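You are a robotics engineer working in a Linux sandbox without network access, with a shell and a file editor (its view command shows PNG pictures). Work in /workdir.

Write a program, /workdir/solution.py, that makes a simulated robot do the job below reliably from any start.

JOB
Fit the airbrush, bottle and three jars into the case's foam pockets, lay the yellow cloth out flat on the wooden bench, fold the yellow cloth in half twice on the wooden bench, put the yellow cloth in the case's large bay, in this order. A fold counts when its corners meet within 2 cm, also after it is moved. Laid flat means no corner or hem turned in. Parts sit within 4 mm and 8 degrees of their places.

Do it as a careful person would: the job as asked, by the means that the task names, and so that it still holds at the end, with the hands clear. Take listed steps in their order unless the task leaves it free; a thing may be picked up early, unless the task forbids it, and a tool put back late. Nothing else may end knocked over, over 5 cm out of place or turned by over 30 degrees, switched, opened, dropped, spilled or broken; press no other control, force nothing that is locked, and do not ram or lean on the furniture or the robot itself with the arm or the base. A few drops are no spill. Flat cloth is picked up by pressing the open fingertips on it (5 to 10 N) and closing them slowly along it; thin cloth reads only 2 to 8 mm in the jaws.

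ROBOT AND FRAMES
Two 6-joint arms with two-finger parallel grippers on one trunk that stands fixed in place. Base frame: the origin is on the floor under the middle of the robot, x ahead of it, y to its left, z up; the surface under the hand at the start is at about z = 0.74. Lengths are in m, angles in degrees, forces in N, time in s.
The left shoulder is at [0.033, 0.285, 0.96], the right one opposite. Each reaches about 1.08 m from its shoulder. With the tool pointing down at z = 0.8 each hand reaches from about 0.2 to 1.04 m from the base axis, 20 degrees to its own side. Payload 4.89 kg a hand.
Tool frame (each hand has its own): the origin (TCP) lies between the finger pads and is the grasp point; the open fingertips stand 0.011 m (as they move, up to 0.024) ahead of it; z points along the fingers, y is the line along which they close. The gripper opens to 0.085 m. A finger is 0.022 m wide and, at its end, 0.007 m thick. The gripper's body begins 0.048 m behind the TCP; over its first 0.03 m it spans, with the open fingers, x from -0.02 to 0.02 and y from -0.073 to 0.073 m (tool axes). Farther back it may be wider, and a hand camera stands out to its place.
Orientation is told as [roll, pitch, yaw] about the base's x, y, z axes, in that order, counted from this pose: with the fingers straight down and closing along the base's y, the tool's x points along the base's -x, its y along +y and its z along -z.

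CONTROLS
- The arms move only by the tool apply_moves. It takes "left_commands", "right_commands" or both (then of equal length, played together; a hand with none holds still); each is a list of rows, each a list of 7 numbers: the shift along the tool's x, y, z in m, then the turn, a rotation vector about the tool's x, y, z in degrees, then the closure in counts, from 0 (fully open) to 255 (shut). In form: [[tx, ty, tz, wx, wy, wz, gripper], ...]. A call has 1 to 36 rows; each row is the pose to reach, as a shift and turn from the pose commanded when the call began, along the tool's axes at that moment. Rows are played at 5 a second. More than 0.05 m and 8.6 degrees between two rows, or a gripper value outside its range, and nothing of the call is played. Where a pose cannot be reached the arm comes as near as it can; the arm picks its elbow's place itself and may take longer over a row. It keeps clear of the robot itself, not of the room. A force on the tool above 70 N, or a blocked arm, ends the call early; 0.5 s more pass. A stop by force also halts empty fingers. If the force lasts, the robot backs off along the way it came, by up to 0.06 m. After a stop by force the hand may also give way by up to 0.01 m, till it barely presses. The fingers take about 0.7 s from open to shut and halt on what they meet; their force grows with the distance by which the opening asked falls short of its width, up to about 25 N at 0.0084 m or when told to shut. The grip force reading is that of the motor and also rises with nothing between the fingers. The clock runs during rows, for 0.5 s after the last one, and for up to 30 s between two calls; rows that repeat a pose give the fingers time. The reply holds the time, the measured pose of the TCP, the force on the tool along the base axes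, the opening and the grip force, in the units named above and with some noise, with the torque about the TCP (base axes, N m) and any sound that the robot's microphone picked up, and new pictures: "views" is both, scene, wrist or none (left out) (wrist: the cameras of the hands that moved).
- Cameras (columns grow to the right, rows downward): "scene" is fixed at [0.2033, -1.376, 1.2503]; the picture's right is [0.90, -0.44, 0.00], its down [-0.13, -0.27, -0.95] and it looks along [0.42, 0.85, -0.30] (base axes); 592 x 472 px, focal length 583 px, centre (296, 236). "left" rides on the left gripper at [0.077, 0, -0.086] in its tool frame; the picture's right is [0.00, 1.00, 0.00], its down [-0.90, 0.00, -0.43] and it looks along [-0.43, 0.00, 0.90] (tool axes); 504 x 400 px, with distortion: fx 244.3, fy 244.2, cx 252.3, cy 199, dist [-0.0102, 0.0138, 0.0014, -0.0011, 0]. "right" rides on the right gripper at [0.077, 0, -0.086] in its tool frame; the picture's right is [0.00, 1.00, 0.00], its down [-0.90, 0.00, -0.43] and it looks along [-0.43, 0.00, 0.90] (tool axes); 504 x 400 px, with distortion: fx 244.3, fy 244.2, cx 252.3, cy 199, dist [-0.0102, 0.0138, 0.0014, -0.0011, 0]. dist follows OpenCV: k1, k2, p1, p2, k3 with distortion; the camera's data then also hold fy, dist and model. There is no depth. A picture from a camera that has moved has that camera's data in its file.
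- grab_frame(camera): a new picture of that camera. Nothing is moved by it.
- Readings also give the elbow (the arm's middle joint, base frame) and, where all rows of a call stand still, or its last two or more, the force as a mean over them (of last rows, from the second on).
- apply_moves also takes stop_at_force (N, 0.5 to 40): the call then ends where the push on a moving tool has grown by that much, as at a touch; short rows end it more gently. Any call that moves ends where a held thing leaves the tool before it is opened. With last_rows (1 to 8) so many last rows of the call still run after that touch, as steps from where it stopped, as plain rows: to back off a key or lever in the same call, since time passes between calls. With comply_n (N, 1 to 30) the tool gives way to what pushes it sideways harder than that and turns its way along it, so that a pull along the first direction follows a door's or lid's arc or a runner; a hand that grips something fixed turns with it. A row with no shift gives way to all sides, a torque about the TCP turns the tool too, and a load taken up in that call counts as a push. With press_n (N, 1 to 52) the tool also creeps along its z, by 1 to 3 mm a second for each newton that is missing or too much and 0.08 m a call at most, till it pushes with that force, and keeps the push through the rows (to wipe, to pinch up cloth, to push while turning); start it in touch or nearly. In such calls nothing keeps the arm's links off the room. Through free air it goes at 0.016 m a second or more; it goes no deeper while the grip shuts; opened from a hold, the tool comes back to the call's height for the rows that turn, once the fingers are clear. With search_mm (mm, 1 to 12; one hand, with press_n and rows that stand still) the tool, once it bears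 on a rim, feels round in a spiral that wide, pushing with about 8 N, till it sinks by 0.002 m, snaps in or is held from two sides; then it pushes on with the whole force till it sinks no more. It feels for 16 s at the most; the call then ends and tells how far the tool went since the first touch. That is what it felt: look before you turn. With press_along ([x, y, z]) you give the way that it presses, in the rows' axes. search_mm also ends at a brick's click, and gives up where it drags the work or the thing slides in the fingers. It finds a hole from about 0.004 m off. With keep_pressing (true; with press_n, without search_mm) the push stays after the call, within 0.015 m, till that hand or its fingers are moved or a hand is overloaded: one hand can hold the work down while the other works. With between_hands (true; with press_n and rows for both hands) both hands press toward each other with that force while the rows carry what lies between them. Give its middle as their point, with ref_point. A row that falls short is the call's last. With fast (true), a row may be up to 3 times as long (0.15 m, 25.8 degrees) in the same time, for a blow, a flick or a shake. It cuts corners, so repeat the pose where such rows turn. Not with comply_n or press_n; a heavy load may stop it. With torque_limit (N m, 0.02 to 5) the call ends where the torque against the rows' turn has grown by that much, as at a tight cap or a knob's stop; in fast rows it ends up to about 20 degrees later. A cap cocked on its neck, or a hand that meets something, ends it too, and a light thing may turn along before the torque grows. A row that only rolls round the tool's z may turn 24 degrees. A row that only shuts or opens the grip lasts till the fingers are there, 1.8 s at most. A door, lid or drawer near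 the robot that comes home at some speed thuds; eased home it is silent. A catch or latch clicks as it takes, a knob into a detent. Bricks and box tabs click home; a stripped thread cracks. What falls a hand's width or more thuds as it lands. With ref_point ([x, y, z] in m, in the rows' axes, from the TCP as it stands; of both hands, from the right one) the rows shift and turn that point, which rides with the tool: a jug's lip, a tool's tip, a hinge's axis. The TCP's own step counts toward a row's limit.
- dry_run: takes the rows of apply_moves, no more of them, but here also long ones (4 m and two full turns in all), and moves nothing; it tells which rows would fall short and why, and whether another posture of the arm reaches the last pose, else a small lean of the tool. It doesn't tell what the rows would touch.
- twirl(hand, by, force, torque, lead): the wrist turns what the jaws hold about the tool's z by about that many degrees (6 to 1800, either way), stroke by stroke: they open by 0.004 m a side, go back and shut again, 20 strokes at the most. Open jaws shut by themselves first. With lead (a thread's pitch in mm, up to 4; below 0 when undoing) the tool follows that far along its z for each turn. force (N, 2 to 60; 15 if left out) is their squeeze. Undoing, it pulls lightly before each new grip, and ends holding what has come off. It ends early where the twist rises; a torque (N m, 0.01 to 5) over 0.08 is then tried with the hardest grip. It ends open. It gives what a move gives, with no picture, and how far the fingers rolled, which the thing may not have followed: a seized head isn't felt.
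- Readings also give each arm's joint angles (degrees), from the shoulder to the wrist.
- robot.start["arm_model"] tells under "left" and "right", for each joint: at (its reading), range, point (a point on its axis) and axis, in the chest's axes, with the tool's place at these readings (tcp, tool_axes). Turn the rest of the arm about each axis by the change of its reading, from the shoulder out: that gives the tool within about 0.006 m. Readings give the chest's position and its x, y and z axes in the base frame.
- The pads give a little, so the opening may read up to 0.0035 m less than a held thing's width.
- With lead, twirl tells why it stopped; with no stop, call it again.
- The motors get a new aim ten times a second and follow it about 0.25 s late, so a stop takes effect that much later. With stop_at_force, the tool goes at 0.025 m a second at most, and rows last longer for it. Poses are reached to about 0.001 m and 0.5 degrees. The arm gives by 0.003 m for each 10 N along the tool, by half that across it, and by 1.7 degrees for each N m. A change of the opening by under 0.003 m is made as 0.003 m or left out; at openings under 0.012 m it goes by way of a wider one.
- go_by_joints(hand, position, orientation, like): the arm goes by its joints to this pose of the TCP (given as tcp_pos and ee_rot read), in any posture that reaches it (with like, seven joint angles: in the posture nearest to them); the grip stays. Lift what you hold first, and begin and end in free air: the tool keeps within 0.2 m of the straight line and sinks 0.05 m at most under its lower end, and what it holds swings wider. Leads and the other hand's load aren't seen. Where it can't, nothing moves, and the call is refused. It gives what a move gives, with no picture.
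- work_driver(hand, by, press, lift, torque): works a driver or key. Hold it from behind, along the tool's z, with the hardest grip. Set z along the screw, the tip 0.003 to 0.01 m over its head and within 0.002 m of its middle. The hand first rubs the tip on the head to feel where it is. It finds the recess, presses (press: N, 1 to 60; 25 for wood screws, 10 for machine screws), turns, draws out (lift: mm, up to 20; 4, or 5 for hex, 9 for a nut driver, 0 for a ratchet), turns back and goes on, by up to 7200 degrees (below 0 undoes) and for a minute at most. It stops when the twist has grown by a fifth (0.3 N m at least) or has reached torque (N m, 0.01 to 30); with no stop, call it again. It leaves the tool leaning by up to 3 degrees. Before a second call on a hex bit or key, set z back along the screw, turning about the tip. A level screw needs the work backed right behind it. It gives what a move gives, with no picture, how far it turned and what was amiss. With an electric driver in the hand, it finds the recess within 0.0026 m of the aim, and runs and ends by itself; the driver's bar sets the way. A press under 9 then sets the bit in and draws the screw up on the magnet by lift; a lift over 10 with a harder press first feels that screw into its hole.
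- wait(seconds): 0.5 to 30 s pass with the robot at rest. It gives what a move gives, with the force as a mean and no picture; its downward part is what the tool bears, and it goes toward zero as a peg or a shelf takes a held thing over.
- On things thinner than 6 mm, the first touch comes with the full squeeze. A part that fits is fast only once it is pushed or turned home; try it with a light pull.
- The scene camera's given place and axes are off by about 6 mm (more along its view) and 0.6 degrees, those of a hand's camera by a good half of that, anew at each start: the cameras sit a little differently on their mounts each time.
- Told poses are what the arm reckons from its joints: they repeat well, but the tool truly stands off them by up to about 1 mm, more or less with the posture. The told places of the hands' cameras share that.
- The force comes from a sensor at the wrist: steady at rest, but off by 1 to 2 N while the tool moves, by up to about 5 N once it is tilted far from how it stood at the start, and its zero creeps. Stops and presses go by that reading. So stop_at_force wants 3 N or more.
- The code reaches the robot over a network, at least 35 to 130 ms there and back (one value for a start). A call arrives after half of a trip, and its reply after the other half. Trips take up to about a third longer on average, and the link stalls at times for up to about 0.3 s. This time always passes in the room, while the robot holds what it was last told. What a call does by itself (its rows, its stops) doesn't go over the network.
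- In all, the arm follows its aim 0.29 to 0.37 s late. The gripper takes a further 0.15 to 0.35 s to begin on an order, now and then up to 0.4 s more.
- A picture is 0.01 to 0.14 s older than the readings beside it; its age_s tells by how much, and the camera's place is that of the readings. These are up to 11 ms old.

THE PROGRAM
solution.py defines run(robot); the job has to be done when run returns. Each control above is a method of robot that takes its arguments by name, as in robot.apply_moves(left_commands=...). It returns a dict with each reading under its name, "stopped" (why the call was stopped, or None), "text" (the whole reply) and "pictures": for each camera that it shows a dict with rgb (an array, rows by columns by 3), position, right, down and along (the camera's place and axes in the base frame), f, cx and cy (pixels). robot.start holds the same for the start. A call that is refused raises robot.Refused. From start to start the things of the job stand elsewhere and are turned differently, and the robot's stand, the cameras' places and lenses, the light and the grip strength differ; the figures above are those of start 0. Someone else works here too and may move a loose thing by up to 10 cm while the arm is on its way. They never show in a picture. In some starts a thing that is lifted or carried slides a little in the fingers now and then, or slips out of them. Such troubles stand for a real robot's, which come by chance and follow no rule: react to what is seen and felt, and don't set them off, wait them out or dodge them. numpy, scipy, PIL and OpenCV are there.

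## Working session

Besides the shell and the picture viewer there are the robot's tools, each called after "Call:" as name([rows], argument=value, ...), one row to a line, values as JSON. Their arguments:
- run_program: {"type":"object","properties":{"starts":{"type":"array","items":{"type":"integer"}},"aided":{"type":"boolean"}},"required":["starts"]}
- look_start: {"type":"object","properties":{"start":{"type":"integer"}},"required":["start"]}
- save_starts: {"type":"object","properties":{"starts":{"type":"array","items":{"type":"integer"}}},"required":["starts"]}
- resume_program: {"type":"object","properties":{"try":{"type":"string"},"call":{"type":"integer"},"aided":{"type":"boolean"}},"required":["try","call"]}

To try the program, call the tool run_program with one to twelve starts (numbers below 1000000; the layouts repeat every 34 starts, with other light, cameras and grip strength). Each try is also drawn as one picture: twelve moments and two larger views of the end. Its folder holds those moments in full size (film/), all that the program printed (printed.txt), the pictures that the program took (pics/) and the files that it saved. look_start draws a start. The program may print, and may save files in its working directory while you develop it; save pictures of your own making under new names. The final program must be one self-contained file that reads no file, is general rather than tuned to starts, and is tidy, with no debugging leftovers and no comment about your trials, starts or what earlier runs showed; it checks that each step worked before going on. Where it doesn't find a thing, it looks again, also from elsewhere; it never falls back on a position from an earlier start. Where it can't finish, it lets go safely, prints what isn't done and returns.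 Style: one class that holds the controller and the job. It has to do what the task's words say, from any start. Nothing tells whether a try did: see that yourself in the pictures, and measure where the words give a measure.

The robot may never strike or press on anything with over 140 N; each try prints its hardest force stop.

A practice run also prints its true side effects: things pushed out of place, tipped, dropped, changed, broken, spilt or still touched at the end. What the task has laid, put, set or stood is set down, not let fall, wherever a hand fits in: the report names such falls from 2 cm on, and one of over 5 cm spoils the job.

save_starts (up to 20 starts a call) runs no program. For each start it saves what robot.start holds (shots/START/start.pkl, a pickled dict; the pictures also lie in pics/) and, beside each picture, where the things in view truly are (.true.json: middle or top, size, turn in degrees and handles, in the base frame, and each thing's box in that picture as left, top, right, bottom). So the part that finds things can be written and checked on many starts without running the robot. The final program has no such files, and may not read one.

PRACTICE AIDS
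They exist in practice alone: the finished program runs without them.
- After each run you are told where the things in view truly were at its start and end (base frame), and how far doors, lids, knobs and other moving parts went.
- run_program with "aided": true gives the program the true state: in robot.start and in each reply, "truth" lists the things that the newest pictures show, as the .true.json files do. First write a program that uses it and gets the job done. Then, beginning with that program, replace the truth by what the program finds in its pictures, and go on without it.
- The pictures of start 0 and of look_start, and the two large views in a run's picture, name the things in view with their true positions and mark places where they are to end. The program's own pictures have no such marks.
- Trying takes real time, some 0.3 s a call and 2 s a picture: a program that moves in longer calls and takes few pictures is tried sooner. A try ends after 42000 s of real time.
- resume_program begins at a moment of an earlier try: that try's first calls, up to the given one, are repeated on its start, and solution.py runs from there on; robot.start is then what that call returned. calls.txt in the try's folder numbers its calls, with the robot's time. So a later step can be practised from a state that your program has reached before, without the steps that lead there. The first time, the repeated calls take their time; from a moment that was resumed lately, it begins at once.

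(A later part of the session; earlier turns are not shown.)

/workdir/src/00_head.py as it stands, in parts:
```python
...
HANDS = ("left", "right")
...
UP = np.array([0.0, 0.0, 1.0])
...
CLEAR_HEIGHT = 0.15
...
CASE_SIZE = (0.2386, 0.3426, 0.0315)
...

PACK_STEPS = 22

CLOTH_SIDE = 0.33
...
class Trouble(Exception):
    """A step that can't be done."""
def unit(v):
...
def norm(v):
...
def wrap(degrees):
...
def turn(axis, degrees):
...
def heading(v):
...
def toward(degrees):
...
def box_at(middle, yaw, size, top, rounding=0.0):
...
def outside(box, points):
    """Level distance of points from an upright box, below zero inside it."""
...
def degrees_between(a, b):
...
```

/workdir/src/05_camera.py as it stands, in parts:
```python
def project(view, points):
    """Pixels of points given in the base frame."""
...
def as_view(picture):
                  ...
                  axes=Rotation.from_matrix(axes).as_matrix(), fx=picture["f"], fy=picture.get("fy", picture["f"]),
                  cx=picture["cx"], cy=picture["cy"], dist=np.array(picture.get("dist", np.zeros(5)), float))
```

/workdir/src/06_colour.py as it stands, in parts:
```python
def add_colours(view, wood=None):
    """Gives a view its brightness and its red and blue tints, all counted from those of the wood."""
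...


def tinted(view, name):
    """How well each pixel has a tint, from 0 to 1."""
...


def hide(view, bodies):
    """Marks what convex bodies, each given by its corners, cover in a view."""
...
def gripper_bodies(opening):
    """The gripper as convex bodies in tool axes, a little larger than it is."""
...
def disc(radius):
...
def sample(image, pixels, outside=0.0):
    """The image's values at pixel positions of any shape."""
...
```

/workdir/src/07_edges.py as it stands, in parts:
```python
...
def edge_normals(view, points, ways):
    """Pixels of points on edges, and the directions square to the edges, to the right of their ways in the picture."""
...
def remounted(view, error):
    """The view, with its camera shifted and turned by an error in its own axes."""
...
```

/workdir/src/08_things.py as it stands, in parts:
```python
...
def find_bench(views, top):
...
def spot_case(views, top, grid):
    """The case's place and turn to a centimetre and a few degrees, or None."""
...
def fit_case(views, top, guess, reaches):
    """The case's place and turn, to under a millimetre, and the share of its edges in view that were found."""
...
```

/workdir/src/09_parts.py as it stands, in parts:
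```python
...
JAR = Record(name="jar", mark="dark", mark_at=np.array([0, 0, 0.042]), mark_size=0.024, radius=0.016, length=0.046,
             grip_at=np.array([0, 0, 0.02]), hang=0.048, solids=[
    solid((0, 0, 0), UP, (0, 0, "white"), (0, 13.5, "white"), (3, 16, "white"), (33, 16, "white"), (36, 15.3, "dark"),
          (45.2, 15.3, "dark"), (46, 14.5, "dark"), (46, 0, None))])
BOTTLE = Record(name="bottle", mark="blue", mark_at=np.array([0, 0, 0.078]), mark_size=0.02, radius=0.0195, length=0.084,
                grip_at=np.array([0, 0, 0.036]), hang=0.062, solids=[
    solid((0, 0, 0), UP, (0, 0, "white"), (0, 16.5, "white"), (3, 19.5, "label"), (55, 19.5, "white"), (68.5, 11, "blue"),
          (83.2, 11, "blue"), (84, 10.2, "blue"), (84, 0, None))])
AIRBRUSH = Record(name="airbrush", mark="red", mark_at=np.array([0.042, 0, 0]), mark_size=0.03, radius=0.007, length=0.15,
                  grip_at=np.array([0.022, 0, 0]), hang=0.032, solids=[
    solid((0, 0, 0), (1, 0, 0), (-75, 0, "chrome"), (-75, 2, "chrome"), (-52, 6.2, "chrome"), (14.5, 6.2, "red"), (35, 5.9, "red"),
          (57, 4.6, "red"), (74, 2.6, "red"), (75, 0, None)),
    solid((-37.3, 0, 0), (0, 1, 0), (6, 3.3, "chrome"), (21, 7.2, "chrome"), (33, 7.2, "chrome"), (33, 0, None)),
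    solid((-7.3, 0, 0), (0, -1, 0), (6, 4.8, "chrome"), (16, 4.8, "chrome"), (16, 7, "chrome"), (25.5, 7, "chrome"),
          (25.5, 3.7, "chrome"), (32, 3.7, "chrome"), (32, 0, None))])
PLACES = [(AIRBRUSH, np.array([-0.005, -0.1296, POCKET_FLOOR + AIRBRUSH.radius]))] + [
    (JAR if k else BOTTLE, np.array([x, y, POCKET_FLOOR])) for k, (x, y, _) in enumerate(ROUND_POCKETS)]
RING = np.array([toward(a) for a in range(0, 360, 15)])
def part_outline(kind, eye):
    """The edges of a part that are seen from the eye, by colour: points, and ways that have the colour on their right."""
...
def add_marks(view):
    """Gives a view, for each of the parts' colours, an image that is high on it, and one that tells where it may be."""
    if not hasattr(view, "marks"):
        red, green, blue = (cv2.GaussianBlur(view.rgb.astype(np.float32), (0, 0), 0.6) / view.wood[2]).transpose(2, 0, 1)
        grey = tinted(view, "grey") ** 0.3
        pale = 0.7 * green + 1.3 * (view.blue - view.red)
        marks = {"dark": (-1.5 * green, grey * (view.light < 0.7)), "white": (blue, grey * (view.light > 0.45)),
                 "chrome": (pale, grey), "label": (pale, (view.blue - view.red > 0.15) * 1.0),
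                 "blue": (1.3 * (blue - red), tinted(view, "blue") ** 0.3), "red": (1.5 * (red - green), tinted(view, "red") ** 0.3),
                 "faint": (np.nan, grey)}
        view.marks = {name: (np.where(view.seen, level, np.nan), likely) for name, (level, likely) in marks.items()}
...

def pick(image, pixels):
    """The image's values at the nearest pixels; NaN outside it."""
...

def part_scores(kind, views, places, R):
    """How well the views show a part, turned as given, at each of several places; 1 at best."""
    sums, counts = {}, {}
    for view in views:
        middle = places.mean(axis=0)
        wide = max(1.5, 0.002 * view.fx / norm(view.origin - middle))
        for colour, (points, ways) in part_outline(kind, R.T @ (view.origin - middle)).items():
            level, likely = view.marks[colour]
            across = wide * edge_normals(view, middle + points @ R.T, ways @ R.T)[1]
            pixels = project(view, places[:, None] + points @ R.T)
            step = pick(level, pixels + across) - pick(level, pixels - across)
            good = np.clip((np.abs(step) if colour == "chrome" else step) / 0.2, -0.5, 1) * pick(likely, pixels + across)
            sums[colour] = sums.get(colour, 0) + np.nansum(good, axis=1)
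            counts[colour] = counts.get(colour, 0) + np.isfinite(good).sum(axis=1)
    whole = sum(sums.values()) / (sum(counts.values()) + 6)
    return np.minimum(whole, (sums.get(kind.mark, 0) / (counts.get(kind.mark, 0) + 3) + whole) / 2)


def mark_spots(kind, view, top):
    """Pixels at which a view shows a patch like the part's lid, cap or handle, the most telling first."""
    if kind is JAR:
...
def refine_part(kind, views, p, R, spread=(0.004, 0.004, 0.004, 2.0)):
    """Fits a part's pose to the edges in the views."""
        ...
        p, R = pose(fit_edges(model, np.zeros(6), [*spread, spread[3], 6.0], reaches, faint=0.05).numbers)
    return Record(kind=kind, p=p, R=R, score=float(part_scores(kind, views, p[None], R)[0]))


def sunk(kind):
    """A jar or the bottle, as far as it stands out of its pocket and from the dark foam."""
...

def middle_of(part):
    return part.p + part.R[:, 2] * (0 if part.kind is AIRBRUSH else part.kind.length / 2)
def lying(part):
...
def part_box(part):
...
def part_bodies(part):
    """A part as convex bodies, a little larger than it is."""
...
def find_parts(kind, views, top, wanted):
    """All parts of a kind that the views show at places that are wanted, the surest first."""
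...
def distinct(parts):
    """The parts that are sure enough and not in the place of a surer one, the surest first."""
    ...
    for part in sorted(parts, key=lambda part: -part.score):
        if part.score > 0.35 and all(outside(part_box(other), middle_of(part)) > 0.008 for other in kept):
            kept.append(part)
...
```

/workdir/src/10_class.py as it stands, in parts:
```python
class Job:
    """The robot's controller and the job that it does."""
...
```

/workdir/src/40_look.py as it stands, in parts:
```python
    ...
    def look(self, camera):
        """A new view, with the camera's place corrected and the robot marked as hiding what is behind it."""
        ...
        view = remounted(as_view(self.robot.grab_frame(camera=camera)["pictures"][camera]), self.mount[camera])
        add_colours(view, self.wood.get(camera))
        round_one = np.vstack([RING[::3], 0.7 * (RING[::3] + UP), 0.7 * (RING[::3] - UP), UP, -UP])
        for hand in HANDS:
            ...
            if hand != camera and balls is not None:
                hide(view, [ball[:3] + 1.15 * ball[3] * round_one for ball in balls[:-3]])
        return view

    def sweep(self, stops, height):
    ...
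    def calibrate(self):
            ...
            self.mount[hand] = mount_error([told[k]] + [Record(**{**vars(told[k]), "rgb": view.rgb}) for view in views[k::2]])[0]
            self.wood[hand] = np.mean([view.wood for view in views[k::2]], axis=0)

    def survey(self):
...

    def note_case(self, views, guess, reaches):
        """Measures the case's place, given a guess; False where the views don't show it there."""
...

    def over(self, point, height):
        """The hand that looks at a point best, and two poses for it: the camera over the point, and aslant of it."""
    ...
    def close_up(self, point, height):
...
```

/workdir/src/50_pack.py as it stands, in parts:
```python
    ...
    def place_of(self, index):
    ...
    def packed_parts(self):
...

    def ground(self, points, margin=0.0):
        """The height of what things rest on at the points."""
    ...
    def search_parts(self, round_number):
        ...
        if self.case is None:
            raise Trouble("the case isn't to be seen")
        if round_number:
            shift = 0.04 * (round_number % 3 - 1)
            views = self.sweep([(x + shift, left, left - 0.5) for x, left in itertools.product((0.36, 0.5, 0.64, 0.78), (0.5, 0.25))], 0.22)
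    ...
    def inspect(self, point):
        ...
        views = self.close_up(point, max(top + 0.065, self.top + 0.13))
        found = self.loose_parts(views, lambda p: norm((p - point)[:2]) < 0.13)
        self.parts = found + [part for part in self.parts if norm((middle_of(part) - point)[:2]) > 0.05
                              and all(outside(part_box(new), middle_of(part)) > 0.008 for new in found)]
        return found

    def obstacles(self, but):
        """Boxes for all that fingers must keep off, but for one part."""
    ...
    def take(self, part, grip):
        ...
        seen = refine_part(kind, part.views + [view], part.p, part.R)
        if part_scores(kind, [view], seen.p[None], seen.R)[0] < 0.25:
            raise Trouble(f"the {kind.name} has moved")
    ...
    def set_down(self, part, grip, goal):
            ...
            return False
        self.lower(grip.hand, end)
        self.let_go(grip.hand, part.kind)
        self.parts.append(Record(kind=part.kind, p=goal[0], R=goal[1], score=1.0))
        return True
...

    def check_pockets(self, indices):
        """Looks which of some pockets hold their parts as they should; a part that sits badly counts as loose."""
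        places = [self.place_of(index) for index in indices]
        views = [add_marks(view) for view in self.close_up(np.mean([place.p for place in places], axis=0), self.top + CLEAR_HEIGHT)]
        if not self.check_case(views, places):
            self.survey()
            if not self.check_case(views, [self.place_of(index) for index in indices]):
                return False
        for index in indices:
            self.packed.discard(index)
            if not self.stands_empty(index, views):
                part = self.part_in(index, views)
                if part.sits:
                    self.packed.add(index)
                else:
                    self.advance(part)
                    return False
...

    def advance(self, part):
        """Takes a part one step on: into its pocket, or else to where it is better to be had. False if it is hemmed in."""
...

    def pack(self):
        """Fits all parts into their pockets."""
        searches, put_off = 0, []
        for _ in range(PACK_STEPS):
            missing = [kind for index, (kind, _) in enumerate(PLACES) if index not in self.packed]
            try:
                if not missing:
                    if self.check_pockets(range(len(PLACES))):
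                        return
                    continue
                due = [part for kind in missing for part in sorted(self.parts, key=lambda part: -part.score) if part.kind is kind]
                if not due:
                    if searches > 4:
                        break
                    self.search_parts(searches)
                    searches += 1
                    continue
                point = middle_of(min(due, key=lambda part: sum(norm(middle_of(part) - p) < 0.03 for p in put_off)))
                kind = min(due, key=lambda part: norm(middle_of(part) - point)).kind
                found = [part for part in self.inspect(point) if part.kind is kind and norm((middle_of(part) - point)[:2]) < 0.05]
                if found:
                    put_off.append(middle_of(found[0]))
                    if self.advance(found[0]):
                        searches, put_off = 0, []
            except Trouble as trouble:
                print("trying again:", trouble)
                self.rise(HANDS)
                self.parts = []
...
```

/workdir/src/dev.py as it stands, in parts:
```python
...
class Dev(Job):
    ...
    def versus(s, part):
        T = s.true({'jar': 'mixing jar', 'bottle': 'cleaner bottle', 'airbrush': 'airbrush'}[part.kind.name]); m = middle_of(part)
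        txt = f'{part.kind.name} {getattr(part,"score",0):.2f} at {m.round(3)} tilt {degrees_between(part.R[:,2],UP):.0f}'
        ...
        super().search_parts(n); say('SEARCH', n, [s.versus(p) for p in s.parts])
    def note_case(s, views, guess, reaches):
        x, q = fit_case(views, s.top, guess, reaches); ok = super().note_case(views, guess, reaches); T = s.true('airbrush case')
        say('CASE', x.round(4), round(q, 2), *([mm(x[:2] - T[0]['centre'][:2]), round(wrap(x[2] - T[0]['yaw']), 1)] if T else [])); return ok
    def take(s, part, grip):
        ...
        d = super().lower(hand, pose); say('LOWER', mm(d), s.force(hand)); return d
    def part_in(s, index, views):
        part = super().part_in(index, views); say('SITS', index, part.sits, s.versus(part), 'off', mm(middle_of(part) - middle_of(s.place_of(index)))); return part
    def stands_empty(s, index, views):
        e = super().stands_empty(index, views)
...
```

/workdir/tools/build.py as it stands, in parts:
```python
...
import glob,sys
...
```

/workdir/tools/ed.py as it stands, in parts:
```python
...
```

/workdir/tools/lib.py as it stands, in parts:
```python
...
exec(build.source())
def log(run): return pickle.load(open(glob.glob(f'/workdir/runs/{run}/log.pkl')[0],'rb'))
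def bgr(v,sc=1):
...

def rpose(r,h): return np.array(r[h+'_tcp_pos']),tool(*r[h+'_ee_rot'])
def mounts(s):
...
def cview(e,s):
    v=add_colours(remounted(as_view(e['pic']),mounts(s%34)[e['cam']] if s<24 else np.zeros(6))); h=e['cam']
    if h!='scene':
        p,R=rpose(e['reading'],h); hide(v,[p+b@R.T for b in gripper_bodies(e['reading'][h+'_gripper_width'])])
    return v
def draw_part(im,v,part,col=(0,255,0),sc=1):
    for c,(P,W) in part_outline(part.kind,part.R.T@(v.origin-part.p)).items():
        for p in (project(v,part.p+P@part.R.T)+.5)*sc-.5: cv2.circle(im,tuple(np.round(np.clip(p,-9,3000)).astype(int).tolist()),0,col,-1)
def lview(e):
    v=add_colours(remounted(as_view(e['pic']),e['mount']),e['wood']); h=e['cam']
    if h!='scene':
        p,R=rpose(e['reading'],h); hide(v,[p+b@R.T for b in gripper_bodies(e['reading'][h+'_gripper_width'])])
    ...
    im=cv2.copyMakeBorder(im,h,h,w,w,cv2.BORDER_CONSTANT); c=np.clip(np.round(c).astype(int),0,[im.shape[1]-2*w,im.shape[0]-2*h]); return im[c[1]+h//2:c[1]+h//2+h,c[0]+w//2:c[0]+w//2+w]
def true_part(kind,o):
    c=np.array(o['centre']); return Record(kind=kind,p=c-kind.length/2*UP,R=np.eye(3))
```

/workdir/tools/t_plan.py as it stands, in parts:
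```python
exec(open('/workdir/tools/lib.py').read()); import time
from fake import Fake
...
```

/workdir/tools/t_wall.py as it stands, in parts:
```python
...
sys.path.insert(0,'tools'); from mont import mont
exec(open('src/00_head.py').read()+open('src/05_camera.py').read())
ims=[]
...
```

View /workdir/v/a.png

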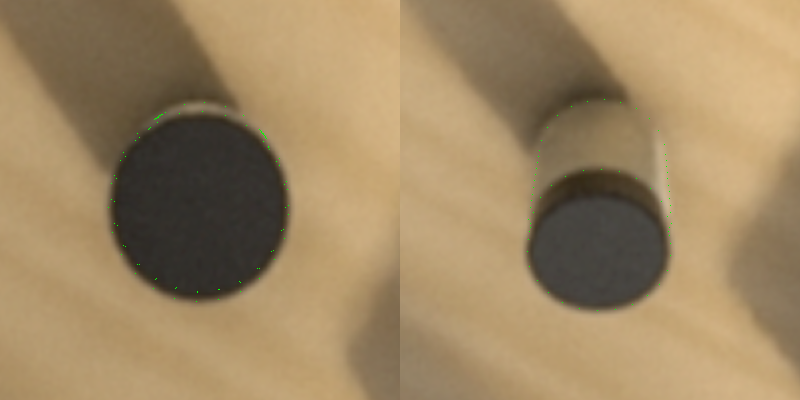

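```bash
cd /workdir && cat > /tmp/e.py <<'E'
exec(open('/workdir/tools/ed.py').read())
cut('06_colour.py','def add_colours','def tinted','''def tints(view):
    """A view's red and blue tints and its brightness."""
    soft = cv2.GaussianBlur(view.rgb.astype(np.float32), (0, 0), 0.8) + 2
    return np.log(soft[..., 0] / soft[..., 1]), np.log(soft[..., 2] / soft[..., 1]), soft[..., 1]


def wood_colour(views, top):
    """The commonest colour in the middle of the bench, as one camera's views show it."""
    points = np.mgrid[0.47:1.0:0.005, -0.35:0.52:0.005, top:top + 1].reshape(3, -1).T
    found = []
    for view in views:
        pixels = project(view, points)
        found.append(np.column_stack([sample(image, pixels[sample(view.seen, pixels) > 0.99]) for image in tints(view)]))
    found = np.vstack(found)
    found = found[found[:, 2] > 0.6 * np.percentile(found[:, 2], 85)]
    like = lambda colour: (np.abs(found[:, :2] - colour[:2]) < [0.06, 0.1]).all(axis=1)
    return np.median(found[max(map(like, found[::1 + len(found) // 60]), key=np.sum)], axis=0)


def add_colours(view, wood):
    """Gives a view its brightness and its red and blue tints, all counted from those of the wood."""
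    red, blue, light = tints(view)
    view.red, view.blue = red - wood[0], blue - wood[1]
    woody = tinted(view, "wood") > 0.7
    view.exposure = float(np.median(light[woody])) if woody.sum() > 5000 else wood[2]
    view.light = light / view.exposure
    return view


''')
sub('05_camera.py','''dist=np.array(picture.get("dist", np.zeros(5)), float))''','''dist=np.array(picture.get("dist", np.zeros(5)), float),
                  seen=np.ones(picture["rgb"].shape[:2], bool))''')
sub('09_parts.py','view.wood[2]','view.exposure')
sub('40_look.py','''        add_colours(view, self.wood.get(camera))
''','')
sub('40_look.py','''balls[:-3]])
        return view
''','''balls[:-3]])
        return add_colours(view, self.wood[camera]) if camera in self.wood else view
''')
sub('40_look.py','''            self.wood[hand] = np.mean([view.wood for view in views[k::2]], axis=0)
''','''            self.wood[hand] = wood_colour(views[k::2], self.top)
        self.wood["scene"] = wood_colour([self.look("scene")], self.top)
''')
cut('09_parts.py','def part_scores','def mark_spots','''def part_scores(kind, views, places, R):
    """How well the views show a part, turned as given, at each of several places; 1 at best."""
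    sums, counts = {}, {}
    for view in views:
        middle = places.mean(axis=0)
        wide = max(1.5, 0.002 * view.fx / norm(view.origin - middle))
        for colour, (points, ways) in part_outline(kind, R.T @ (view.origin - middle)).items():
            level, likely = view.marks[colour]
            across = wide * edge_normals(view, middle + points @ R.T, ways @ R.T)[1]
            pixels = project(view, places[:, None] + points @ R.T)
            step = pick(level, pixels + across) - pick(level, pixels - across)
            good = np.clip((np.abs(step) if colour == "chrome" else step) / 0.2, -0.5, 1) * pick(likely, pixels + across)
            length = np.linalg.norm(np.cross(ways @ R.T, unit(view.origin - middle)), axis=1) ** 2
            sums[colour] = sums.get(colour, 0) + np.nansum(good * length, axis=1)
            counts[colour] = counts.get(colour, 0) + np.isfinite(good) @ length
    whole = sum(sums.values()) / (sum(counts.values()) + 6)
    return np.minimum(whole, (sums.get(kind.mark, 0) / (counts.get(kind.mark, 0) + 3) + whole) / 2)


''')
sub('09_parts.py','''        marks = {"dark": (-1.5 * green, grey * (view.light < 0.7)),''','''        marks = {"dark": (-1.5 * green, cv2.dilate(grey * (view.light < 0.62), disc(2))),''')
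sub('/workdir/tools/lib.py','''def lview(e):
    v=add_colours(remounted(as_view(e['pic']),e['mount']),e['wood']); h=e['cam']
''','''_add=add_colours
def add_colours(v,wood=None): return _add(v,wood if wood is not None else wood_colour([v],.74))
def woods(L):
    W={}
    for h in HANDS+('scene',):
        V=[e for e in L if e['cam']==h and ('survey' in e['tag'] or 'calib' in e['tag'] or h=='scene')][:3] or [e for e in L if e['cam']==h and e['reading'][h+'_tcp_pos'][2]>1.0][:3]
        if not V: continue
        vs=[as_view(e['pic']) for e in V]
        for v,e in zip(vs,V):
            if h!='scene': p,R=rpose(e['reading'],h); hide(v,[p+b@R.T for b in gripper_bodies(e['reading'][h+'_gripper_width'])])
        W[h]=wood_colour(vs,.74)
    for e in L: e['wood']=W.get(e['cam'])
    return L
def lview(e):
    v=add_colours(remounted(as_view(e['pic']),e.get('mount',np.zeros(6))),e['wood']); h=e['cam']
''')
sub('/workdir/tools/lib.py',"def log(run): return pickle.load(open(glob.glob(f'/workdir/runs/{run}/log.pkl')[0],'rb'))","def log(run): return woods(pickle.load(open(glob.glob(f'/workdir/runs/{run}/log.pkl')[0],'rb')))")
sub('/workdir/tools/lib.py',"np.zeros(6))); h=e['cam']\n    if h!='scene':\n        p,R=rpose(e['reading'],h); hide(v,[p+b@R.T for b in gripper_bodies(e['reading'][h+'_gripper_width'])])\n    return v\ndef draw","np.zeros(6)),e['wood']); h=e['cam']\n    if h!='scene':\n        p,R=rpose(e['reading'],h); hide(v,[p+b@R.T for b in gripper_bodies(e['reading'][h+'_gripper_width'])])\n    return v\ndef draw")
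E
python3 /tmp/e.py; cat > tools/t_insp.py <<'E'
exec(open('/workdir/tools/lib.py').read()); import time
KIND={'airbrush':AIRBRUSH,'mixing jar':JAR,'cleaner bottle':BOTTLE}; NAME={k.name:n for n,k in KIND.items()}
def judge(V,T,at,rad):
    out=[]; cb=[box_at(o['centre'],o['yaw'],CASE_SIZE,0) for o in T if o['name']=='airbrush case']
    ok=lambda q:norm((q-at)[:2])<rad and all(outside(b,q)>0 for b in cb)
    P=distinct([p for k in KIND.values() for p in find_parts(k,V,.74,ok)])
    for p in P:
        d=min([norm(middle_of(p)-o['centre']) for o in T if o['name']==NAME[p.kind.name]],default=9)
        out.append(f"{'FALSE ' if d>.006 else ''}{p.kind.name[0]}{'_' if lying(p) else ''}{p.score:.2f}"+(f'({d*1e3:.0f})' if d>.0025 else ''))
    for o in T:
        if o['name'] in KIND and ok(np.array(o['centre'])) and norm((o['centre']-at)[:2])<rad*.6 and not any(norm(middle_of(p)-o['centre'])<.006 for p in P): out.append('MISS '+o['name'])
    return ' '.join(out).replace('0.','.')
for r in sys.argv[1:]:
    L=log(r); s=int(r.split('start')[1]); out=[]; seen=[]
    see=(lambda e:cview(e,s)) if r<'010' else lview
    V=[see(e) for e in L if 'survey' in e['tag']][:6]; b=find_bench(V,.74); c=spot_case(V,.74,b.grid)
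    print(r,'survey:',judge(V,things(s),np.array([b.near+.395,b.left-.595,0]),.66),'case',c)
    for i,e in enumerate(L[:-1]):
        if e['tag'].startswith('over') or ('inspect' in e['tag'] and 'inspect' in L[i+1]['tag'] and e['cam']==L[i+1]['cam'] and norm(np.subtract(e['reading'][e['cam']+'_tcp_pos'],L[i+1]['reading'][e['cam']+'_tcp_pos']))<.105):
            V=[see(e),see(L[i+1])]; h=e['cam']; at=np.array(L[i+1]['reading'][h+'_tcp_pos']) if r<'010' else .4*np.array(e['reading'][h+'_tcp_pos'])+.6*np.array(L[i+1]['reading'][h+'_tcp_pos'])
            if any(norm(at-q)<.003 for q in seen): continue
            seen.append(at); T={json.dumps(o['centre']):o for o in (e['truth'] or [])+(L[i+1]['truth'] or [])}.values() if r>'010' else things(s)
            out.append(f'{i}: '+judge(V,T,at,.1))
    print('   ',' | '.join(out),flush=True)
E
(python3 tools/t_insp.py 011_start0 011_start1 011_start2 011_start17 009_start3 009_start4 009_start5 009_start6 > /tmp/o1 2>&1 &  python3 tools/t_insp.py 011_start8 011_start13 009_start7 009_start9 009_start10 009_start11 009_start1 > /tmp/o2 2>&1; wait); cat /tmp/o1 /tmp/o2 | cut -c1-420
```

```text
011_start0 survey: j.80 a.78(3) j.77 j_.76(3) b_.65 FALSE j_.38(233) case [  0.613  -0.295 160.   ]
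Traceback (most recent call last):
  File "/workdir/tools/t_insp.py", line 22, in <module>
    seen.append(at); T={json.dumps(o['centre']):o for o in (e['truth'] or [])+(L[i+1]['truth'] or [])}.values() if r>'010' else things(s)
                                   ~^^^^^^^^^^
KeyError: 'centre'
011_start8 survey: j_.86(4) j.81(4) FALSE a.79(8) b.76 j_.74(3) FALSE j_.47(502) FALSE j_.37(444) FALSE j_.37(520) FALSE b_.36(415) case [ 0.465 -0.163 12.   ]
Traceback (most recent call last):
  File "/workdir/tools/t_insp.py", line 22, in <module>
    seen.append(at); T={json.dumps(o['centre']):o for o in (e['truth'] or [])+(L[i+1]['truth'] or [])}.values() if r>'010' else things(s)
                                   ~^^^^^^^^^^
KeyError: 'centre'
```

```bash
cd /workdir && sed -i "s/json.dumps(o\['centre'\]):o/json.dumps(o.get('centre')):o/" tools/t_insp.py && (python3 tools/t_insp.py 011_start0 011_start1 011_start2 011_start17 009_start3 009_start4 009_start5 009_start6 > /tmp/o1 2>&1 &  python3 tools/t_insp.py 011_start8 011_start13 009_start7 009_start9 009_start10 009_start11 009_start1 > /tmp/o2 2>&1; wait); cat /tmp/o1 /tmp/o2 | cut -c1-420
```

```text
011_start0 survey: j.80 a.78(3) j.77 j_.76(3) b_.65 FALSE j_.38(233) case [  0.613  -0.295 160.   ]
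    10: a.86 | 16: b_.80 | 20: b.83 | 26: j.62 | 32: j.61 | 38: j_.87 | 42: j.56
011_start1 survey: a.88 j.84 j_.80 j_.76 b.76 case [ 0.597 -0.155  4.   ]
    10: a.91 FALSE j_.46(145) | 14: a.81 | 20: j.69 | 26: j_.85 j_.80 | 30: j_.81(3) | 34: j.35 | 36: j_.74 | 46: b.68 | 48: b.73 | 52: b.74 MISS mixing jar MISS mixing jar
011_start2 survey: j_.83 j.80 j_.80 FALSE a.76(7) b_.65 FALSE j_.52(658) FALSE j_.44(643) case [  0.453  -0.259 184.   ]
    10: a.82 | 14: a.77(3) | 20: b_.80 | 24: b.81 | 30: j_.79 j.47 | 34: j_.77 | 38: j.55 | 51: j.62 | 76: j_.85 | 101: j_.88 | 105: j.73 j.54 | 114: j.58
011_start17 survey: j.85 b.83(3) j_.79 a.77(5) j_.74(3) FALSE j_.41(486) case [  0.577  -0.247 196.   ]
    
009_start3 survey: a.86(5) b_.81(3) j.78(5) j.77 j_.57 FALSE j_.50(265) FALSE j_.40(450) FALSE b_.40(447) FALSE j_.38(262) FALSE j_.38(252) case [ 5.17e-01 -2.47e-01  3.48e+02]
    7: j.86 a.86 | 9: j.73 j.59 | 11: j_.64 | 13: a.85(5) j.66 | 15: b_.87(3)
009_start4 survey: j_.85(3) j.84(3) j_.80(4) a.73(4) b_.62(3) FALSE j_.39(505) case [ 5.49e-01 -2.51e-01  3.56e+02]
    7: a.78 | 9: j_.91 | 11: j.72 FALSE j_.45(64) FALSE j_.42(92) FALSE j_.41(110) | 13: b_.85
009_start5 survey: j.85 a.84(3) j.83(4) b.77 j.74(5) FALSE j_.52(703) FALSE j_.41(727) FALSE j_.38(533) FALSE j_.37(857) case [ 6.53e-01 -1.55e-01  2.08e+02]
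    7: a.92(3) FALSE j_.38(100) FALSE j_.35(16) | 9: j.83 j.63 FALSE j_.46(109) | 11: j.60 | 13: j.74 j.66 | 15: a.89(3) b.82
009_start6 survey: a.84 b.83(3) j.80(3) j_.78(3) j_.59(3) FALSE j_.40(558) FALSE j_.40(368) FALSE j_.37(839) case [  0.677  -0.263 176.   ]
    7: a.86 FALSE j_.39(113) | 9: j.65 FALSE j_.44(93) | 11: j_.87 j_.69 | 13: j_.90 j_.71(5) | 15: a.90 b.84
011_start8 survey: j_.86(4) j.81(4) FALSE a.79(8) b.76 j_.74(3) FALSE j_.47(502) FALSE j_.37(444) FALSE j_.37(520) FALSE b_.36(415) case [ 0.465 -0.163 12.   ]
    10: a.76 | 14: a.80(3) | 20: b.76 | 26: j.63 | 32: j_.85 | 36: j_.87 | 40: j.54 | 53: j_.85 | 69: j.56 | 97: j.54
011_start13 survey: j_.87 j.85 b_.83 a.82 j_.81(3) FALSE j_.51(628) FALSE j_.42(424) case [ 6.05e-01 -2.23e-01  2.52e+02]
    10: a.84 | 16: b_.87 | 20: b_.88 | 24: b.60 | 30: j_.91 | 34: j_.74(4) | 38: j.58 | 51: j.61 | 76: j.61
009_start7 survey: a.85 j.84 j_.84 j.78 b_.70(3) FALSE j_.44(263) FALSE j_.37(497) case [  0.685  -0.195 176.   ]
    7: a.85 FALSE j_.41(17) | 9: j.65 | 11: j_.90 | 13: a.88 j.71 | 15: b_.87
009_start9 survey: FALSE a.86(10) j.80 j_.76(3) FALSE j.75(13) b_.74 FALSE j_.47(580) FALSE j_.43(514) FALSE j_.40(626) FALSE j_.39(489) MISS mixing jar case [ 0.577 -0.143  0.   ]
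    7: a.84 | 9: j.68 | 11: a.75(4) j.68 | 13: b_.87
009_start10 survey: b.86(3) a.83 j_.82 j.73(3) FALSE j_.43(353) MISS mixing jar case [  0.677  -0.227 168.   ]
    7: a.88 | 9: j_.90(3) | 11: a.89(4) j.65 | 13: b.83
009_start11 survey: FALSE a.83(7) j_.72 b.72(5) j.72(3) j.68(3) FALSE j_.36(248) case [  0.513  -0.267 196.   ]
    7: a.87 FALSE j_.36(165) | 9: j.49 | 11: j.52 | 13: j_.90 | 15: b.73 FALSE j_.50(182) FALSE j_.45(190)
009_start1 survey: a.86 j.85 j_.79 j_.69(3) b.69 FALSE j_.38(706) case [ 0.597 -0.155  4.   ]
    7: a.92 FALSE j_.48(145) | 9: j_.87 j_.82 FALSE j_.44(78) | 11: j.71 | 13: a.89(3) b.77
```

```bash
cd /workdir && cat > /tmp/e.py <<'E'
exec(open('/workdir/tools/ed.py').read())
sub('09_parts.py','''    whole = sum(sums.values()) / (sum(counts.values()) + 6)
    return np.minimum(whole, (sums.get(kind.mark, 0) / (counts.get(kind.mark, 0) + 3) + whole) / 2)
''','''    return (sum(sums.values()) / (sum(counts.values()) + 6) + sums.get(kind.mark, 0) / (counts.get(kind.mark, 0) + 3)) / 2


def right_colours(kind, views, p, R):
    """How well a part's upper faces show their colours in the views, from 0 to 1."""
    tests = {"dark": lambda view: (tinted(view, "grey") > 0.2) & (view.light < 0.62),
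             "white": lambda view: (tinted(view, "grey") > 0.05) & (view.light > 0.8),
             "blue": lambda view: tinted(view, "blue") > 0.05, "red": lambda view: view.red > 0.3}
    found = {}
    for body in kind.solids:
        for (h, r), (up, out), colour in zip(body.profile, np.diff(body.profile, axis=0), body.colours):
            normals = (up * RING - out * UP) @ (R @ body.axes).T / np.hypot(up, out)
            if colour in tests and np.hypot(up, out) > 0.006:
                for view, share in itertools.product(views, (0.35, 0.5, 0.65)):
                    points = p + (body.origin + ((r + share * out) * RING + (h + share * up) * UP) @ body.axes.T) @ R.T
                    pixels = project(view, points[(normals[:, 2] > 0.6) & (normals @ unit(view.origin - p) > 0.6)])
                    pixels = pixels[pick(view.seen, pixels) == 1]
                    colours = Record(**{name: pick(getattr(view, name), pixels) for name in ("red", "blue", "light")})
                    found.setdefault(colour, []).extend(tests[colour](colours))
    return float(np.clip(min([2.5 * np.mean(hits) - 0.6 for hits in found.values() if hits], default=0), 0, 1))
''')
sub('09_parts.py','score=float(part_scores(kind, views, p[None], R)[0]))','score=float(part_scores(kind, views, p[None], R)[0]) * right_colours(kind, views, p, R))')
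E
python3 /tmp/e.py; (python3 tools/t_insp.py 011_start0 011_start1 011_start2 011_start17 009_start3 009_start4 009_start5 009_start6 > /tmp/o1 2>&1 &  python3 tools/t_insp.py 011_start8 011_start13 009_start7 009_start9 009_start10 009_start11 009_start1 > /tmp/o2 2>&1; wait); cat /tmp/o1 /tmp/o2 | sed 's/case.*//' | cut -c1-420
```

```text
011_start0 survey: j.88 j.86 a.84(3) j_.76(3) b_.65 
    10: a.91 | 16: b_.80 | 20: b.87 | 26: j.78 | 32: j.77 | 38: j_.87 | 42: j.73
011_start1 survey: j.89 a.89 j_.81 j_.76 b.76 
    10: a.93 FALSE j_.48(145) | 14: a.86 | 20: j.82 | 26: j_.85 j_.80 | 30: j_.80(3) | 34: j.58 | 36: j_.74 | 46: b.75 | 48: b.79 | 52: b.82 MISS mixing jar MISS mixing jar
011_start2 survey: j.87 FALSE a.84(6) j_.83 j_.80 b_.65 
    10: a.76(4) | 14: a.84(3) | 20: b_.80 | 24: b.84 | 30: j_.79 j.68 | 34: j_.77 | 38: j.73 | 51: j.77 | 76: j_.85 | 101: j_.88 | 105: j.78 j.72 | 114: j.74
011_start17 survey: j.90 b.84(3) j_.83 a.81 j_.79 
    
009_start3 survey: a.86(5) j.84 FALSE j.83(8) b_.81(3) j_.57 FALSE j_.56(265) FALSE j_.46(450) FALSE j_.43(262) FALSE j_.42(252) 
    7: j.90 a.89 | 9: j.81 j.75 | 11: j_.64 | 13: a.85(5) j.80 | 15: b_.87(3)
009_start4 survey: j.89(3) j_.85(3) a.81(4) j_.80(4) b_.62(3) FALSE j_.37(506) 
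    7: a.87 | 9: j_.91 | 11: j.83 | 13: b_.85
009_start5 survey: j.86 a.86 j.86(4) j.83(5) b.77 FALSE j_.56(703) FALSE j_.42(533) 
    7: a.93(3) FALSE j_.43(100) | 9: j.88 j.77 | 11: j.77 | 13: j.84 j.79 | 15: a.92 b.85
009_start6 survey: a.87 j.86(3) b.83(3) j_.78(3) j_.59(3) FALSE j_.46(558) 
    7: a.88 | 9: j.79 | 11: j_.87 j_.69 | 13: j_.90 j_.71(5) | 15: a.92 b.87
011_start8 survey: j.87(4) j_.86(4) FALSE a.85(8) b.77 j_.74(3) FALSE j_.53(502) FALSE j_.41(444) FALSE b_.40(415) FALSE b_.39(671) 
    10: a.80(4) | 14: a.85(3) | 20: b.83 | 26: j.77 | 32: j_.85 | 36: j_.87 | 40: j.74 | 53: j_.85 | 69: j.74 | 97: j.73
011_start13 survey: j.90 j_.87 a.87 b_.83 j_.81(3) 
    10: a.88 | 16: b_.87 | 20: b_.88 | 24: b.72 | 30: j_.91 | 34: j_.73(4) | 38: j.76 | 51: j.76 | 76: j.77
009_start7 survey: j.89 a.89 j_.84 j.83 b_.70(3) FALSE j_.47(269) FALSE j_.46(491) 
    7: a.88 | 9: j.79 | 11: j_.90 | 13: a.90 j.83 | 15: b_.87
009_start9 survey: FALSE a.86(7) FALSE j.84(6) j.81 j_.76(3) b_.74 FALSE j_.51(580) FALSE j_.48(514) FALSE j_.43(489) 
    7: a.88 | 9: j.81 FALSE j_.36(20) | 11: j.81 a.79(4) | 13: b_.87
009_start10 survey: b.89(3) a.88 j.84(3) j_.82 FALSE j_.48(353) MISS mixing jar 
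    7: a.90 | 9: j_.90(3) | 11: a.91(4) j.80 | 13: b.87
009_start11 survey: a.86(6) j.83(3) j.81(3) b.79(5) j_.72 FALSE j_.41(413) FALSE j_.39(248) FALSE j_.36(354) 
    7: a.91 FALSE j_.42(167) | 9: j.71 | 11: j.73 | 13: j_.90 | 15: b.80 FALSE j_.37(210)
009_start1 survey: j.90 FALSE a.87(10) j_.79 j_.70 b.69 FALSE j_.41(706) 
    7: a.93 FALSE j_.47(145) | 9: j_.87 j_.82 | 11: j.82 | 13: a.91 b.82
```

```bash
cd /workdir && cat > /tmp/e.py <<'E'
exec(open('/workdir/tools/ed.py').read())
sub('09_parts.py','if hits], default=0), 0, 1))','if hits], default=1), 0, 1))')
sub('09_parts.py','if part.score > 0.35 and all','if part.score > 0.5 and all')
cut('40_look.py','    def note_case','    def over','''    def note_case(self, views, guess, *tries):
        """Measures the case's place, given a guess; False where the views don't show it there."""
        (x, y, yaw), share = max((fit_case(views, self.top, guess, reaches) for reaches in tries), key=lambda fit: fit[1])
        if share > CASE_SHARE:
            self.case = np.array([x, y, self.top]), turn(UP, yaw)
            self.boxes["case"] = box_at((x, y), yaw, CASE_SIZE, self.top + CASE_SIZE[2])
        return share > CASE_SHARE

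    def check_case(self, views, covering=()):
        """Measures the case anew in close views, leaving out what parts cover."""
        views = [Record(**{**vars(view), "seen": view.seen.copy()}) for view in views]
        for view in views:
            hide(view, [body for part in [*covering, *self.packed_parts()] for body in part_bodies(part)])
        return self.note_case(views, [*self.case[0][:2], heading(self.case[1][:, 0])], (3, 2, 2), (6, 3, 2), (12, 6, 3, 2))

''')
sub('00_head.py','PACK_STEPS = 22\n','CASE_SHARE = 0.26\nPACK_STEPS = 26\n')
E
python3 /tmp/e.py; cat > /tmp/a.py <<'E'
exec(open('/workdir/tools/lib.py').read())
for r in sys.argv[1:]:
    L=log(r); s=int(r.split('start')[1]); out=[]
    V=[lview(e) for e in L if 'survey' in e['tag']][:6]; b=find_bench(V,.74); c,q=fit_case(V,.74,spot_case(V,.74,b.grid),(6,4,2,2))
    for i,e in enumerate(L):
        T=true(e,'airbrush case')
        if 'fit_in' in e['tag'] and T:
            v=lview(e); tc=np.r_[T[0]['centre'][:2],T[0]['yaw']]
            for n,k in (('mixing jar',JAR),('cleaner bottle',BOTTLE)):
                for o in true(e,n): hide(v,part_bodies(true_part(k,o)))
            for o in true(e,'airbrush'): hide(v,part_bodies(Record(kind=AIRBRUSH,p=np.array(o['centre']),R=turn(UP,o['yaw']))))
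            g=tc+[-.002,.001,0]; F=[fit_case([v],.74,g,r_) for r_ in ((3,2,2),(6,3,2),(12,6,3,2))]
            bad=max(max(fit_case([v],.74,g+d,r_)[1] for r_ in ((3,2,2),(12,6,3,2))) for d in ([.02,0,0],[0,.025,0],[.056*np.cos(np.radians(tc[2])),.056*np.sin(np.radians(tc[2])),0],[-.03,-.03,5]))
            out.append(f'{i}: '+' '.join(f'{q:.2f}({norm((x-tc)[:2])*1e3:.1f})' for x,q in F)+f' bad {bad:.2f}')
        if 'take' in e['tag']:
            v=add_marks(lview(e)); p=rpose(e['reading'],e['cam'])[0]
            for o in true(e,'mixing jar'):
                if o['tilt']<5 and norm((o['centre']-p)[:2])<.02:
                    x=refine_part(JAR,[v],np.array(o['centre'])-.023*UP,np.eye(3),(.001,.001,.001,1)); out.append('take %.2f'%part_scores(JAR,[v],x.p[None],x.R)[0])
    print(r,' | '.join(out).replace('0.','.'))
E
(python3 /tmp/a.py 011_start0 011_start1 011_start2 >/tmp/o1 2>&1 & python3 /tmp/a.py 011_start8 011_start13 > /tmp/o2 2>&1; wait); cat /tmp/o1 /tmp/o2
```

```text
011_start0 13: .68(1.0) .65(1.0) .66(1.0) bad .27 | 23: .49(1.6) .47(1.6) .51(1.6) bad .25 | take .83 | 29: .42(1.3) .43(1.2) .39(1.3) bad .21 | take .83 | 35: .45(2.3) .46(2.3) .45(2.3) bad .19 | take .77 | 45: .46(1.4) .25(4.8) .30(5.1) bad .29 | take .76 | 56: .46(1.6) .30(5.5) .27(5.4) bad .43 | take .77 | 83: .42(1.6) .31(4.3) .36(6.5) bad .23
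011_start1 17: .53(1.4) .53(1.5) .53(1.5) bad .33 | take .85 | 23: .42(.4) .45(.4) .44(.5) bad .24 | take .08 | take .07 | take .07 | take .06 | take .07 | take .07 | take .12 | take .11 | take .10 | take .14
011_start2 17: .60(3.3) .59(3.4) .62(3.3) bad .29 | 27: .43(2.6) .52(2.8) .53(2.9) bad .22 | take .72 | 41: .53(2.4) .51(2.4) .53(2.4) bad .25 | take .16 | take .81 | take .76
011_start8 17: .35(.3) .33(.1) .36(.1) bad .32 | 23: .60(1.0) .60(.9) .60(1.0) bad .25 | take .84 | 29: .54(1.8) .56(1.7) .58(1.7) bad .29 | take .79 | 43: .46(1.5) .46(1.5) .45(1.5) bad .23 | take .19 | take .80 | 60: .43(1.7) .40(1.3) .42(1.4) bad .23 | 61: .39(1.9) .36(1.2) .35(1.1) bad .18 | take .79 | 72: .40(1.4) .41(1.4) .35(1.3) bad .20 | 73: .39(1.6) .31(1.1) .31(1.1) bad .16 | take .80 | 100: .47(1.7) .49(1.6) .48(1.7) bad .23 | 101: .33(1.6) .34(.9) .34(.9) bad .13
011_start13 13: .56(1.3) .56(1.4) .57(1.4) bad .26 | 27: .55(2.8) .56(2.8) .55(2.8) bad .23 | take .80 | 41: .49(2.8) .52(2.9) .54(3.4) bad .27 | take .16 | take .79 | take .81 | 79: .30(3.1) .38(3.5) .40(3.7) bad .15 | 80: .39(3.1) .42(3.2) .35(3.2) bad .20
```

```bash
cd /workdir && cat > /tmp/e.py <<'E'
exec(open('/workdir/tools/ed.py').read())
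sub('00_head.py','CASE_SHARE = 0.26','CASE_SHARE = 0.32')
cut('50_pack.py','    def part_in','    def ground(','''    def sits(self, part, index):
        """Whether a part is where one of the pockets would hold it."""
        place, axis = self.place_of(index), 0 if part.kind is AIRBRUSH else 2
        off = middle_of(part) - middle_of(place)
        return (part.kind is place.kind and norm(off[:2]) < 0.0045 and -0.008 < off[2] < 0.006
                and degrees_between(part.R[:, axis], place.R[:, axis]) < 7)

    def misfit(self, index, views):
        """The part that lies on a pocket without sitting in it; or None."""
        place = self.place_of(index)
        if place.kind is AIRBRUSH:
            starts = [(place.p + 0.007 * UP, place.R @ turn(toward(way), 9)) for way in range(0, 360, 90)]
            fits = [refine_part(AIRBRUSH, views, *start) for start in [(place.p, place.R)] + starts]
            part = max(fits, key=lambda fit: fit.score + 0.04 * (fit is fits[0]))
            if part.score > 0.55:
                return None if self.sits(part, index) else self.grounded(part, views)
        near = lambda p: outside(part_box(place), p) < 0.04
        return next((part for part in self.loose_parts(views, near) if outside(part_box(part), place.p) < 0.015), None)

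    def loose_parts(self, views, wanted):
        """The parts that the views show outside the pockets."""
        on_bench = lambda p: self.bench.near < p[0] < self.bench.far and self.bench.right < p[1] < self.bench.left + 0.02
        found = distinct([part for kind in KINDS for part in find_parts(kind, views, self.top, lambda p: on_bench(p) and wanted(p))])
        doubtful = lambda part: part.score < 0.7 and any(outside(part_box(other), middle_of(part)) < 0.008 for other in self.packed_parts())
        return [self.grounded(part, views) for part in found
                if not doubtful(part) and not any(self.sits(part, index) for index in range(len(PLACES)))]

''')
sub('09_parts.py','''PLACES = [(''','''KINDS = (AIRBRUSH, BOTTLE, JAR)
PLACES = [(''')
cut('09_parts.py','def sunk','def middle_of','')
sub('09_parts.py',''', tinted(view, "red") ** 0.3),
                 "faint": (np.nan, grey)}''',''', tinted(view, "red") ** 0.3)}''')
sub('50_pack.py','''            raise Trouble("the case isn't to be seen")
''','''            raise Trouble("the case isn't to be seen")
        self.packed = {index for index in range(len(PLACES)) if not self.stands_empty(index, views)}
''')
cut('50_pack.py','''        found = self.loose_parts(views, lambda p: norm((p - point)''','    def obstacles','''        found = self.loose_parts(views, lambda p: norm((p - point)[:2]) < 0.13)
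        self.parts = distinct(found + [part for part in self.parts if norm((middle_of(part) - point)[:2]) > 0.05])
        return [part for part in found if any(part is kept for kept in self.parts)]

''')
sub('50_pack.py','''        self.lower(grip.hand, end)
        self.let_go(grip.hand, part.kind)
        self.parts.append''','''        if self.lower(grip.hand, end) > 0.015:
            return False
        self.let_go(grip.hand, part.kind)
        self.parts.append''')
sub('50_pack.py',"seen.R)[0] < 0.25:","seen.R)[0] < 0.3:")
cut('50_pack.py','    def check_pockets','    def advance','''    def check_pockets(self, indices):
        """Looks whether some pockets hold their parts as they should, and takes out a part that sits badly."""
        places = [self.place_of(index) for index in indices]
        views = [add_marks(view) for view in self.close_up(np.mean([place.p for place in places], axis=0), self.top + CLEAR_HEIGHT)]
        if not self.check_case(views):
            raise Trouble("the case has moved")
        self.packed -= {index for index in indices if self.stands_empty(index, views)}
        for index in self.packed & set(indices):
            part = self.misfit(index, views)
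            if part:
                self.packed.discard(index)
                self.advance(part)
                return False
        return self.packed.issuperset(indices)

''')
cut('50_pack.py','    def pack(self)',None,'''    def pack(self):
        """Fits all parts into their pockets."""
        searches, put_off, stale = 0, [], True
        for _ in range(PACK_STEPS):
            missing = [kind for index, (kind, _) in enumerate(PLACES) if index not in self.packed]
            due = [part for kind in missing for part in sorted(self.parts, key=lambda part: -part.score) if part.kind is kind]
            try:
                if stale or (missing and not due):
                    if searches > 4:
                        break
                    searches, stale = searches + 1, False
                    self.search_parts(searches - 1)
                elif not missing:
                    if self.check_pockets(range(len(PLACES))):
                        return
                else:
                    part = min(due, key=lambda part: sum(norm(middle_of(part) - p) < 0.03 for p in put_off) - (part.score == 1))
                    put_off.append(middle_of(part))
                    found = [new for new in self.inspect(put_off[-1]) if new.kind is part.kind and norm((middle_of(new) - put_off[-1])[:2]) < 0.05]
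                    if found and self.advance(found[0]):
                        searches, put_off = 0, []
                    stale = not found and part.score > 0.6
            except Trouble as trouble:
                print("trying again:", trouble)
                stale = True
        raise Trouble("not every part is in its pocket")
''')
sub('dev.py','''    def note_case(s, views, guess, reaches):
        x, q = fit_case(views, s.top, guess, reaches); ok = super().note_case(views, guess, reaches); T = s.true('airbrush case')
        say('CASE', x.round(4), round(q, 2), *([mm(x[:2] - T[0]['centre'][:2]), round(wrap(x[2] - T[0]['yaw']), 1)] if T else [])); return ok''','''    def note_case(s, views, guess, *tries):
        ok = super().note_case(views, guess, *tries); T = s.true('airbrush case')
        say('CASE', ok, *([s.case[0], heading(s.case[1][:, 0])] if ok else []), *([mm(s.case[0][:2] - T[0]['centre'][:2]), round(wrap(heading(s.case[1][:, 0]) - T[0]['yaw']), 1)] if T and ok else [])); return ok''')
cut('dev.py','    def part_in','    def stands_empty','''    def misfit(s, index, views):
        part = super().misfit(index, views); say('SITS', index, part and s.versus(part)); return part
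''')
E
python3 /tmp/e.py; cat > /tmp/a.py <<'E'
exec(open('/workdir/tools/lib.py').read()); from fake import Fake
for r in sys.argv[1:]:
    L=log(r); s=int(r.split('start')[1]); out=[]; j=Job(Fake(s))
    V=[lview(e) for e in L if 'survey' in e['tag']][:6]; j.bench=find_bench(V,.74); j.note_case(V,spot_case(V,.74,j.bench.grid),(6,4,2,2))
    S=[i for i,e in enumerate(L) if 'survey' in e['tag']]
    for i,e in enumerate(L[:-1]):
        T=true(e,'airbrush case')
        if i in S[::6] or ('check_pockets' in e['tag'] and 'check_pockets' in L[i+1]['tag'] and 'check_pockets' not in L[i-1]['tag']):
            V=[add_marks(lview(x)) for x in L[i:i+(6 if i in S else 2)]]
            al={json.dumps(o.get('centre')):o for x in L[i:i+(6 if i in S else 2)] for o in x['truth'] or []}.values()
            j.packed={k for k in range(5) if any(o['name'] in('mixing jar','cleaner bottle','airbrush') and norm(o['centre']-middle_of(j.place_of(k)))<.008 for o in al)}
            if i in S:
                ok=j.note_case(V,spot_case(V,.74,j.bench.grid),(6,4,2,2)); out.append(f'S{i} {ok} true {j.packed} seen {set(k for k in range(5) if not j.stands_empty(k,V))}')
            else:
                ok=j.check_case(V); out.append(f'{i} {ok} {j.packed} empty {[k for k in j.packed if j.stands_empty(k,V)]} misfit {[(k,round(p.score,2),p.kind.name,mm(middle_of(p)-middle_of(j.place_of(k)))) for k in j.packed for p in [j.misfit(k,V)] if p]}')
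    print(r,' | '.join(out).replace('0.','.').replace(' empty [] misfit []','').replace('True ',''))
E
sed -i 's/^def true_part/mm=lambda v:np.round(1000*np.asarray(v,float),1)\ndef true_part/' tools/lib.py
(python3 /tmp/a.py 011_start0 011_start1 011_start2 >/tmp/o1 2>&1 & python3 /tmp/a.py 011_start8 011_start13 > /tmp/o2 2>&1; wait); cat /tmp/o1 /tmp/o2
```

```text
011_start0 S4 true set() seen set() | 14 {0} | 24 {0, 1} | 30 {0, 1, 2} | 36 {0, 1, 2, 3} | S47 true {0, 1, 2, 3} seen {0, 1, 2, 3} | S58 true {0, 1, 2, 3} seen {0, 1, 2, 3} | 84 {0, 1, 2, 3, 4}
011_start1 S4 true set() seen set() | 18 {0} | 24 {0, 2}
011_start2 S4 true set() seen set() | 18 {0} | 28 {0, 1} | 42 {0, 1, 2} | S45 true {0, 1, 2} seen {0, 1, 2} | S54 true {0, 1, 2} seen {0, 1, 2} | S79 true {0, 1, 2} seen {0, 1, 2} | S108 true {0, 1, 2} seen {0, 1, 2}
011_start8 S4 true set() seen set() | 18 {0} | 24 {0, 1} | 30 {0, 1, 2} | 44 {0, 1, 2, 3} | S47 true {0, 1, 2, 3} seen {0, 1, 2, 3} | S63 true {0, 1, 2, 3} seen {0, 1, 2, 3} | S75 true {0, 1, 2, 3} seen {0, 1, 2, 3} | S103 true {0, 1, 2, 3} seen {0, 1, 2, 3}
011_start13 S4 true set() seen set() | 14 {0} | 28 {0, 1} | 42 {0, 1, 2} | S45 true {0, 1, 2} seen {0, 1, 2} | S54 true {0, 1, 2} seen {0, 1, 2} | S82 true {0, 1, 2} seen {0, 1, 2}
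```

```bash
cd /workdir && rm -f v/a.png && ls runs | grep -E "^00[5-8]" | tr '\n' ' '; cat > /tmp/a.py <<'E'
exec(open('/workdir/tools/lib.py').read())
ims=[];names=[]
for r in sorted(glob.glob('/workdir/runs/00[78]_start*')):
    try: L=pickle.load(open(r+'/log.pkl','rb'))
    except Exception as e: continue
    k=[i for i,e in enumerate(L) if e['tag']=='laid']
    if not k: print(r,set(e['tag'] for e in L)); continue
    ims.append(cloth_top(L[k[0]],.25,.00165)); names.append(r[-12:]+f' {k[0]}')
mont(ims,5,'/workdir/v/a.png',names)
E
python3 /tmp/a.py
```

```text
005_start10 005_start12 005_start14 005_start16 005_start18 005_start20 005_start39 005_start5 006_start1 006_start12 006_start14 006_start16 006_start18 006_start20 006_start5 006_start8 007_start12 007_start16 007_start39 007_start46 007_start5 007_start50 008_start114 008_start12 008_start148 008_start38 008_start46 008_start6 008_start80 /workdir/runs/008_start38 {'heap', '', 'took', 'diag'}
```

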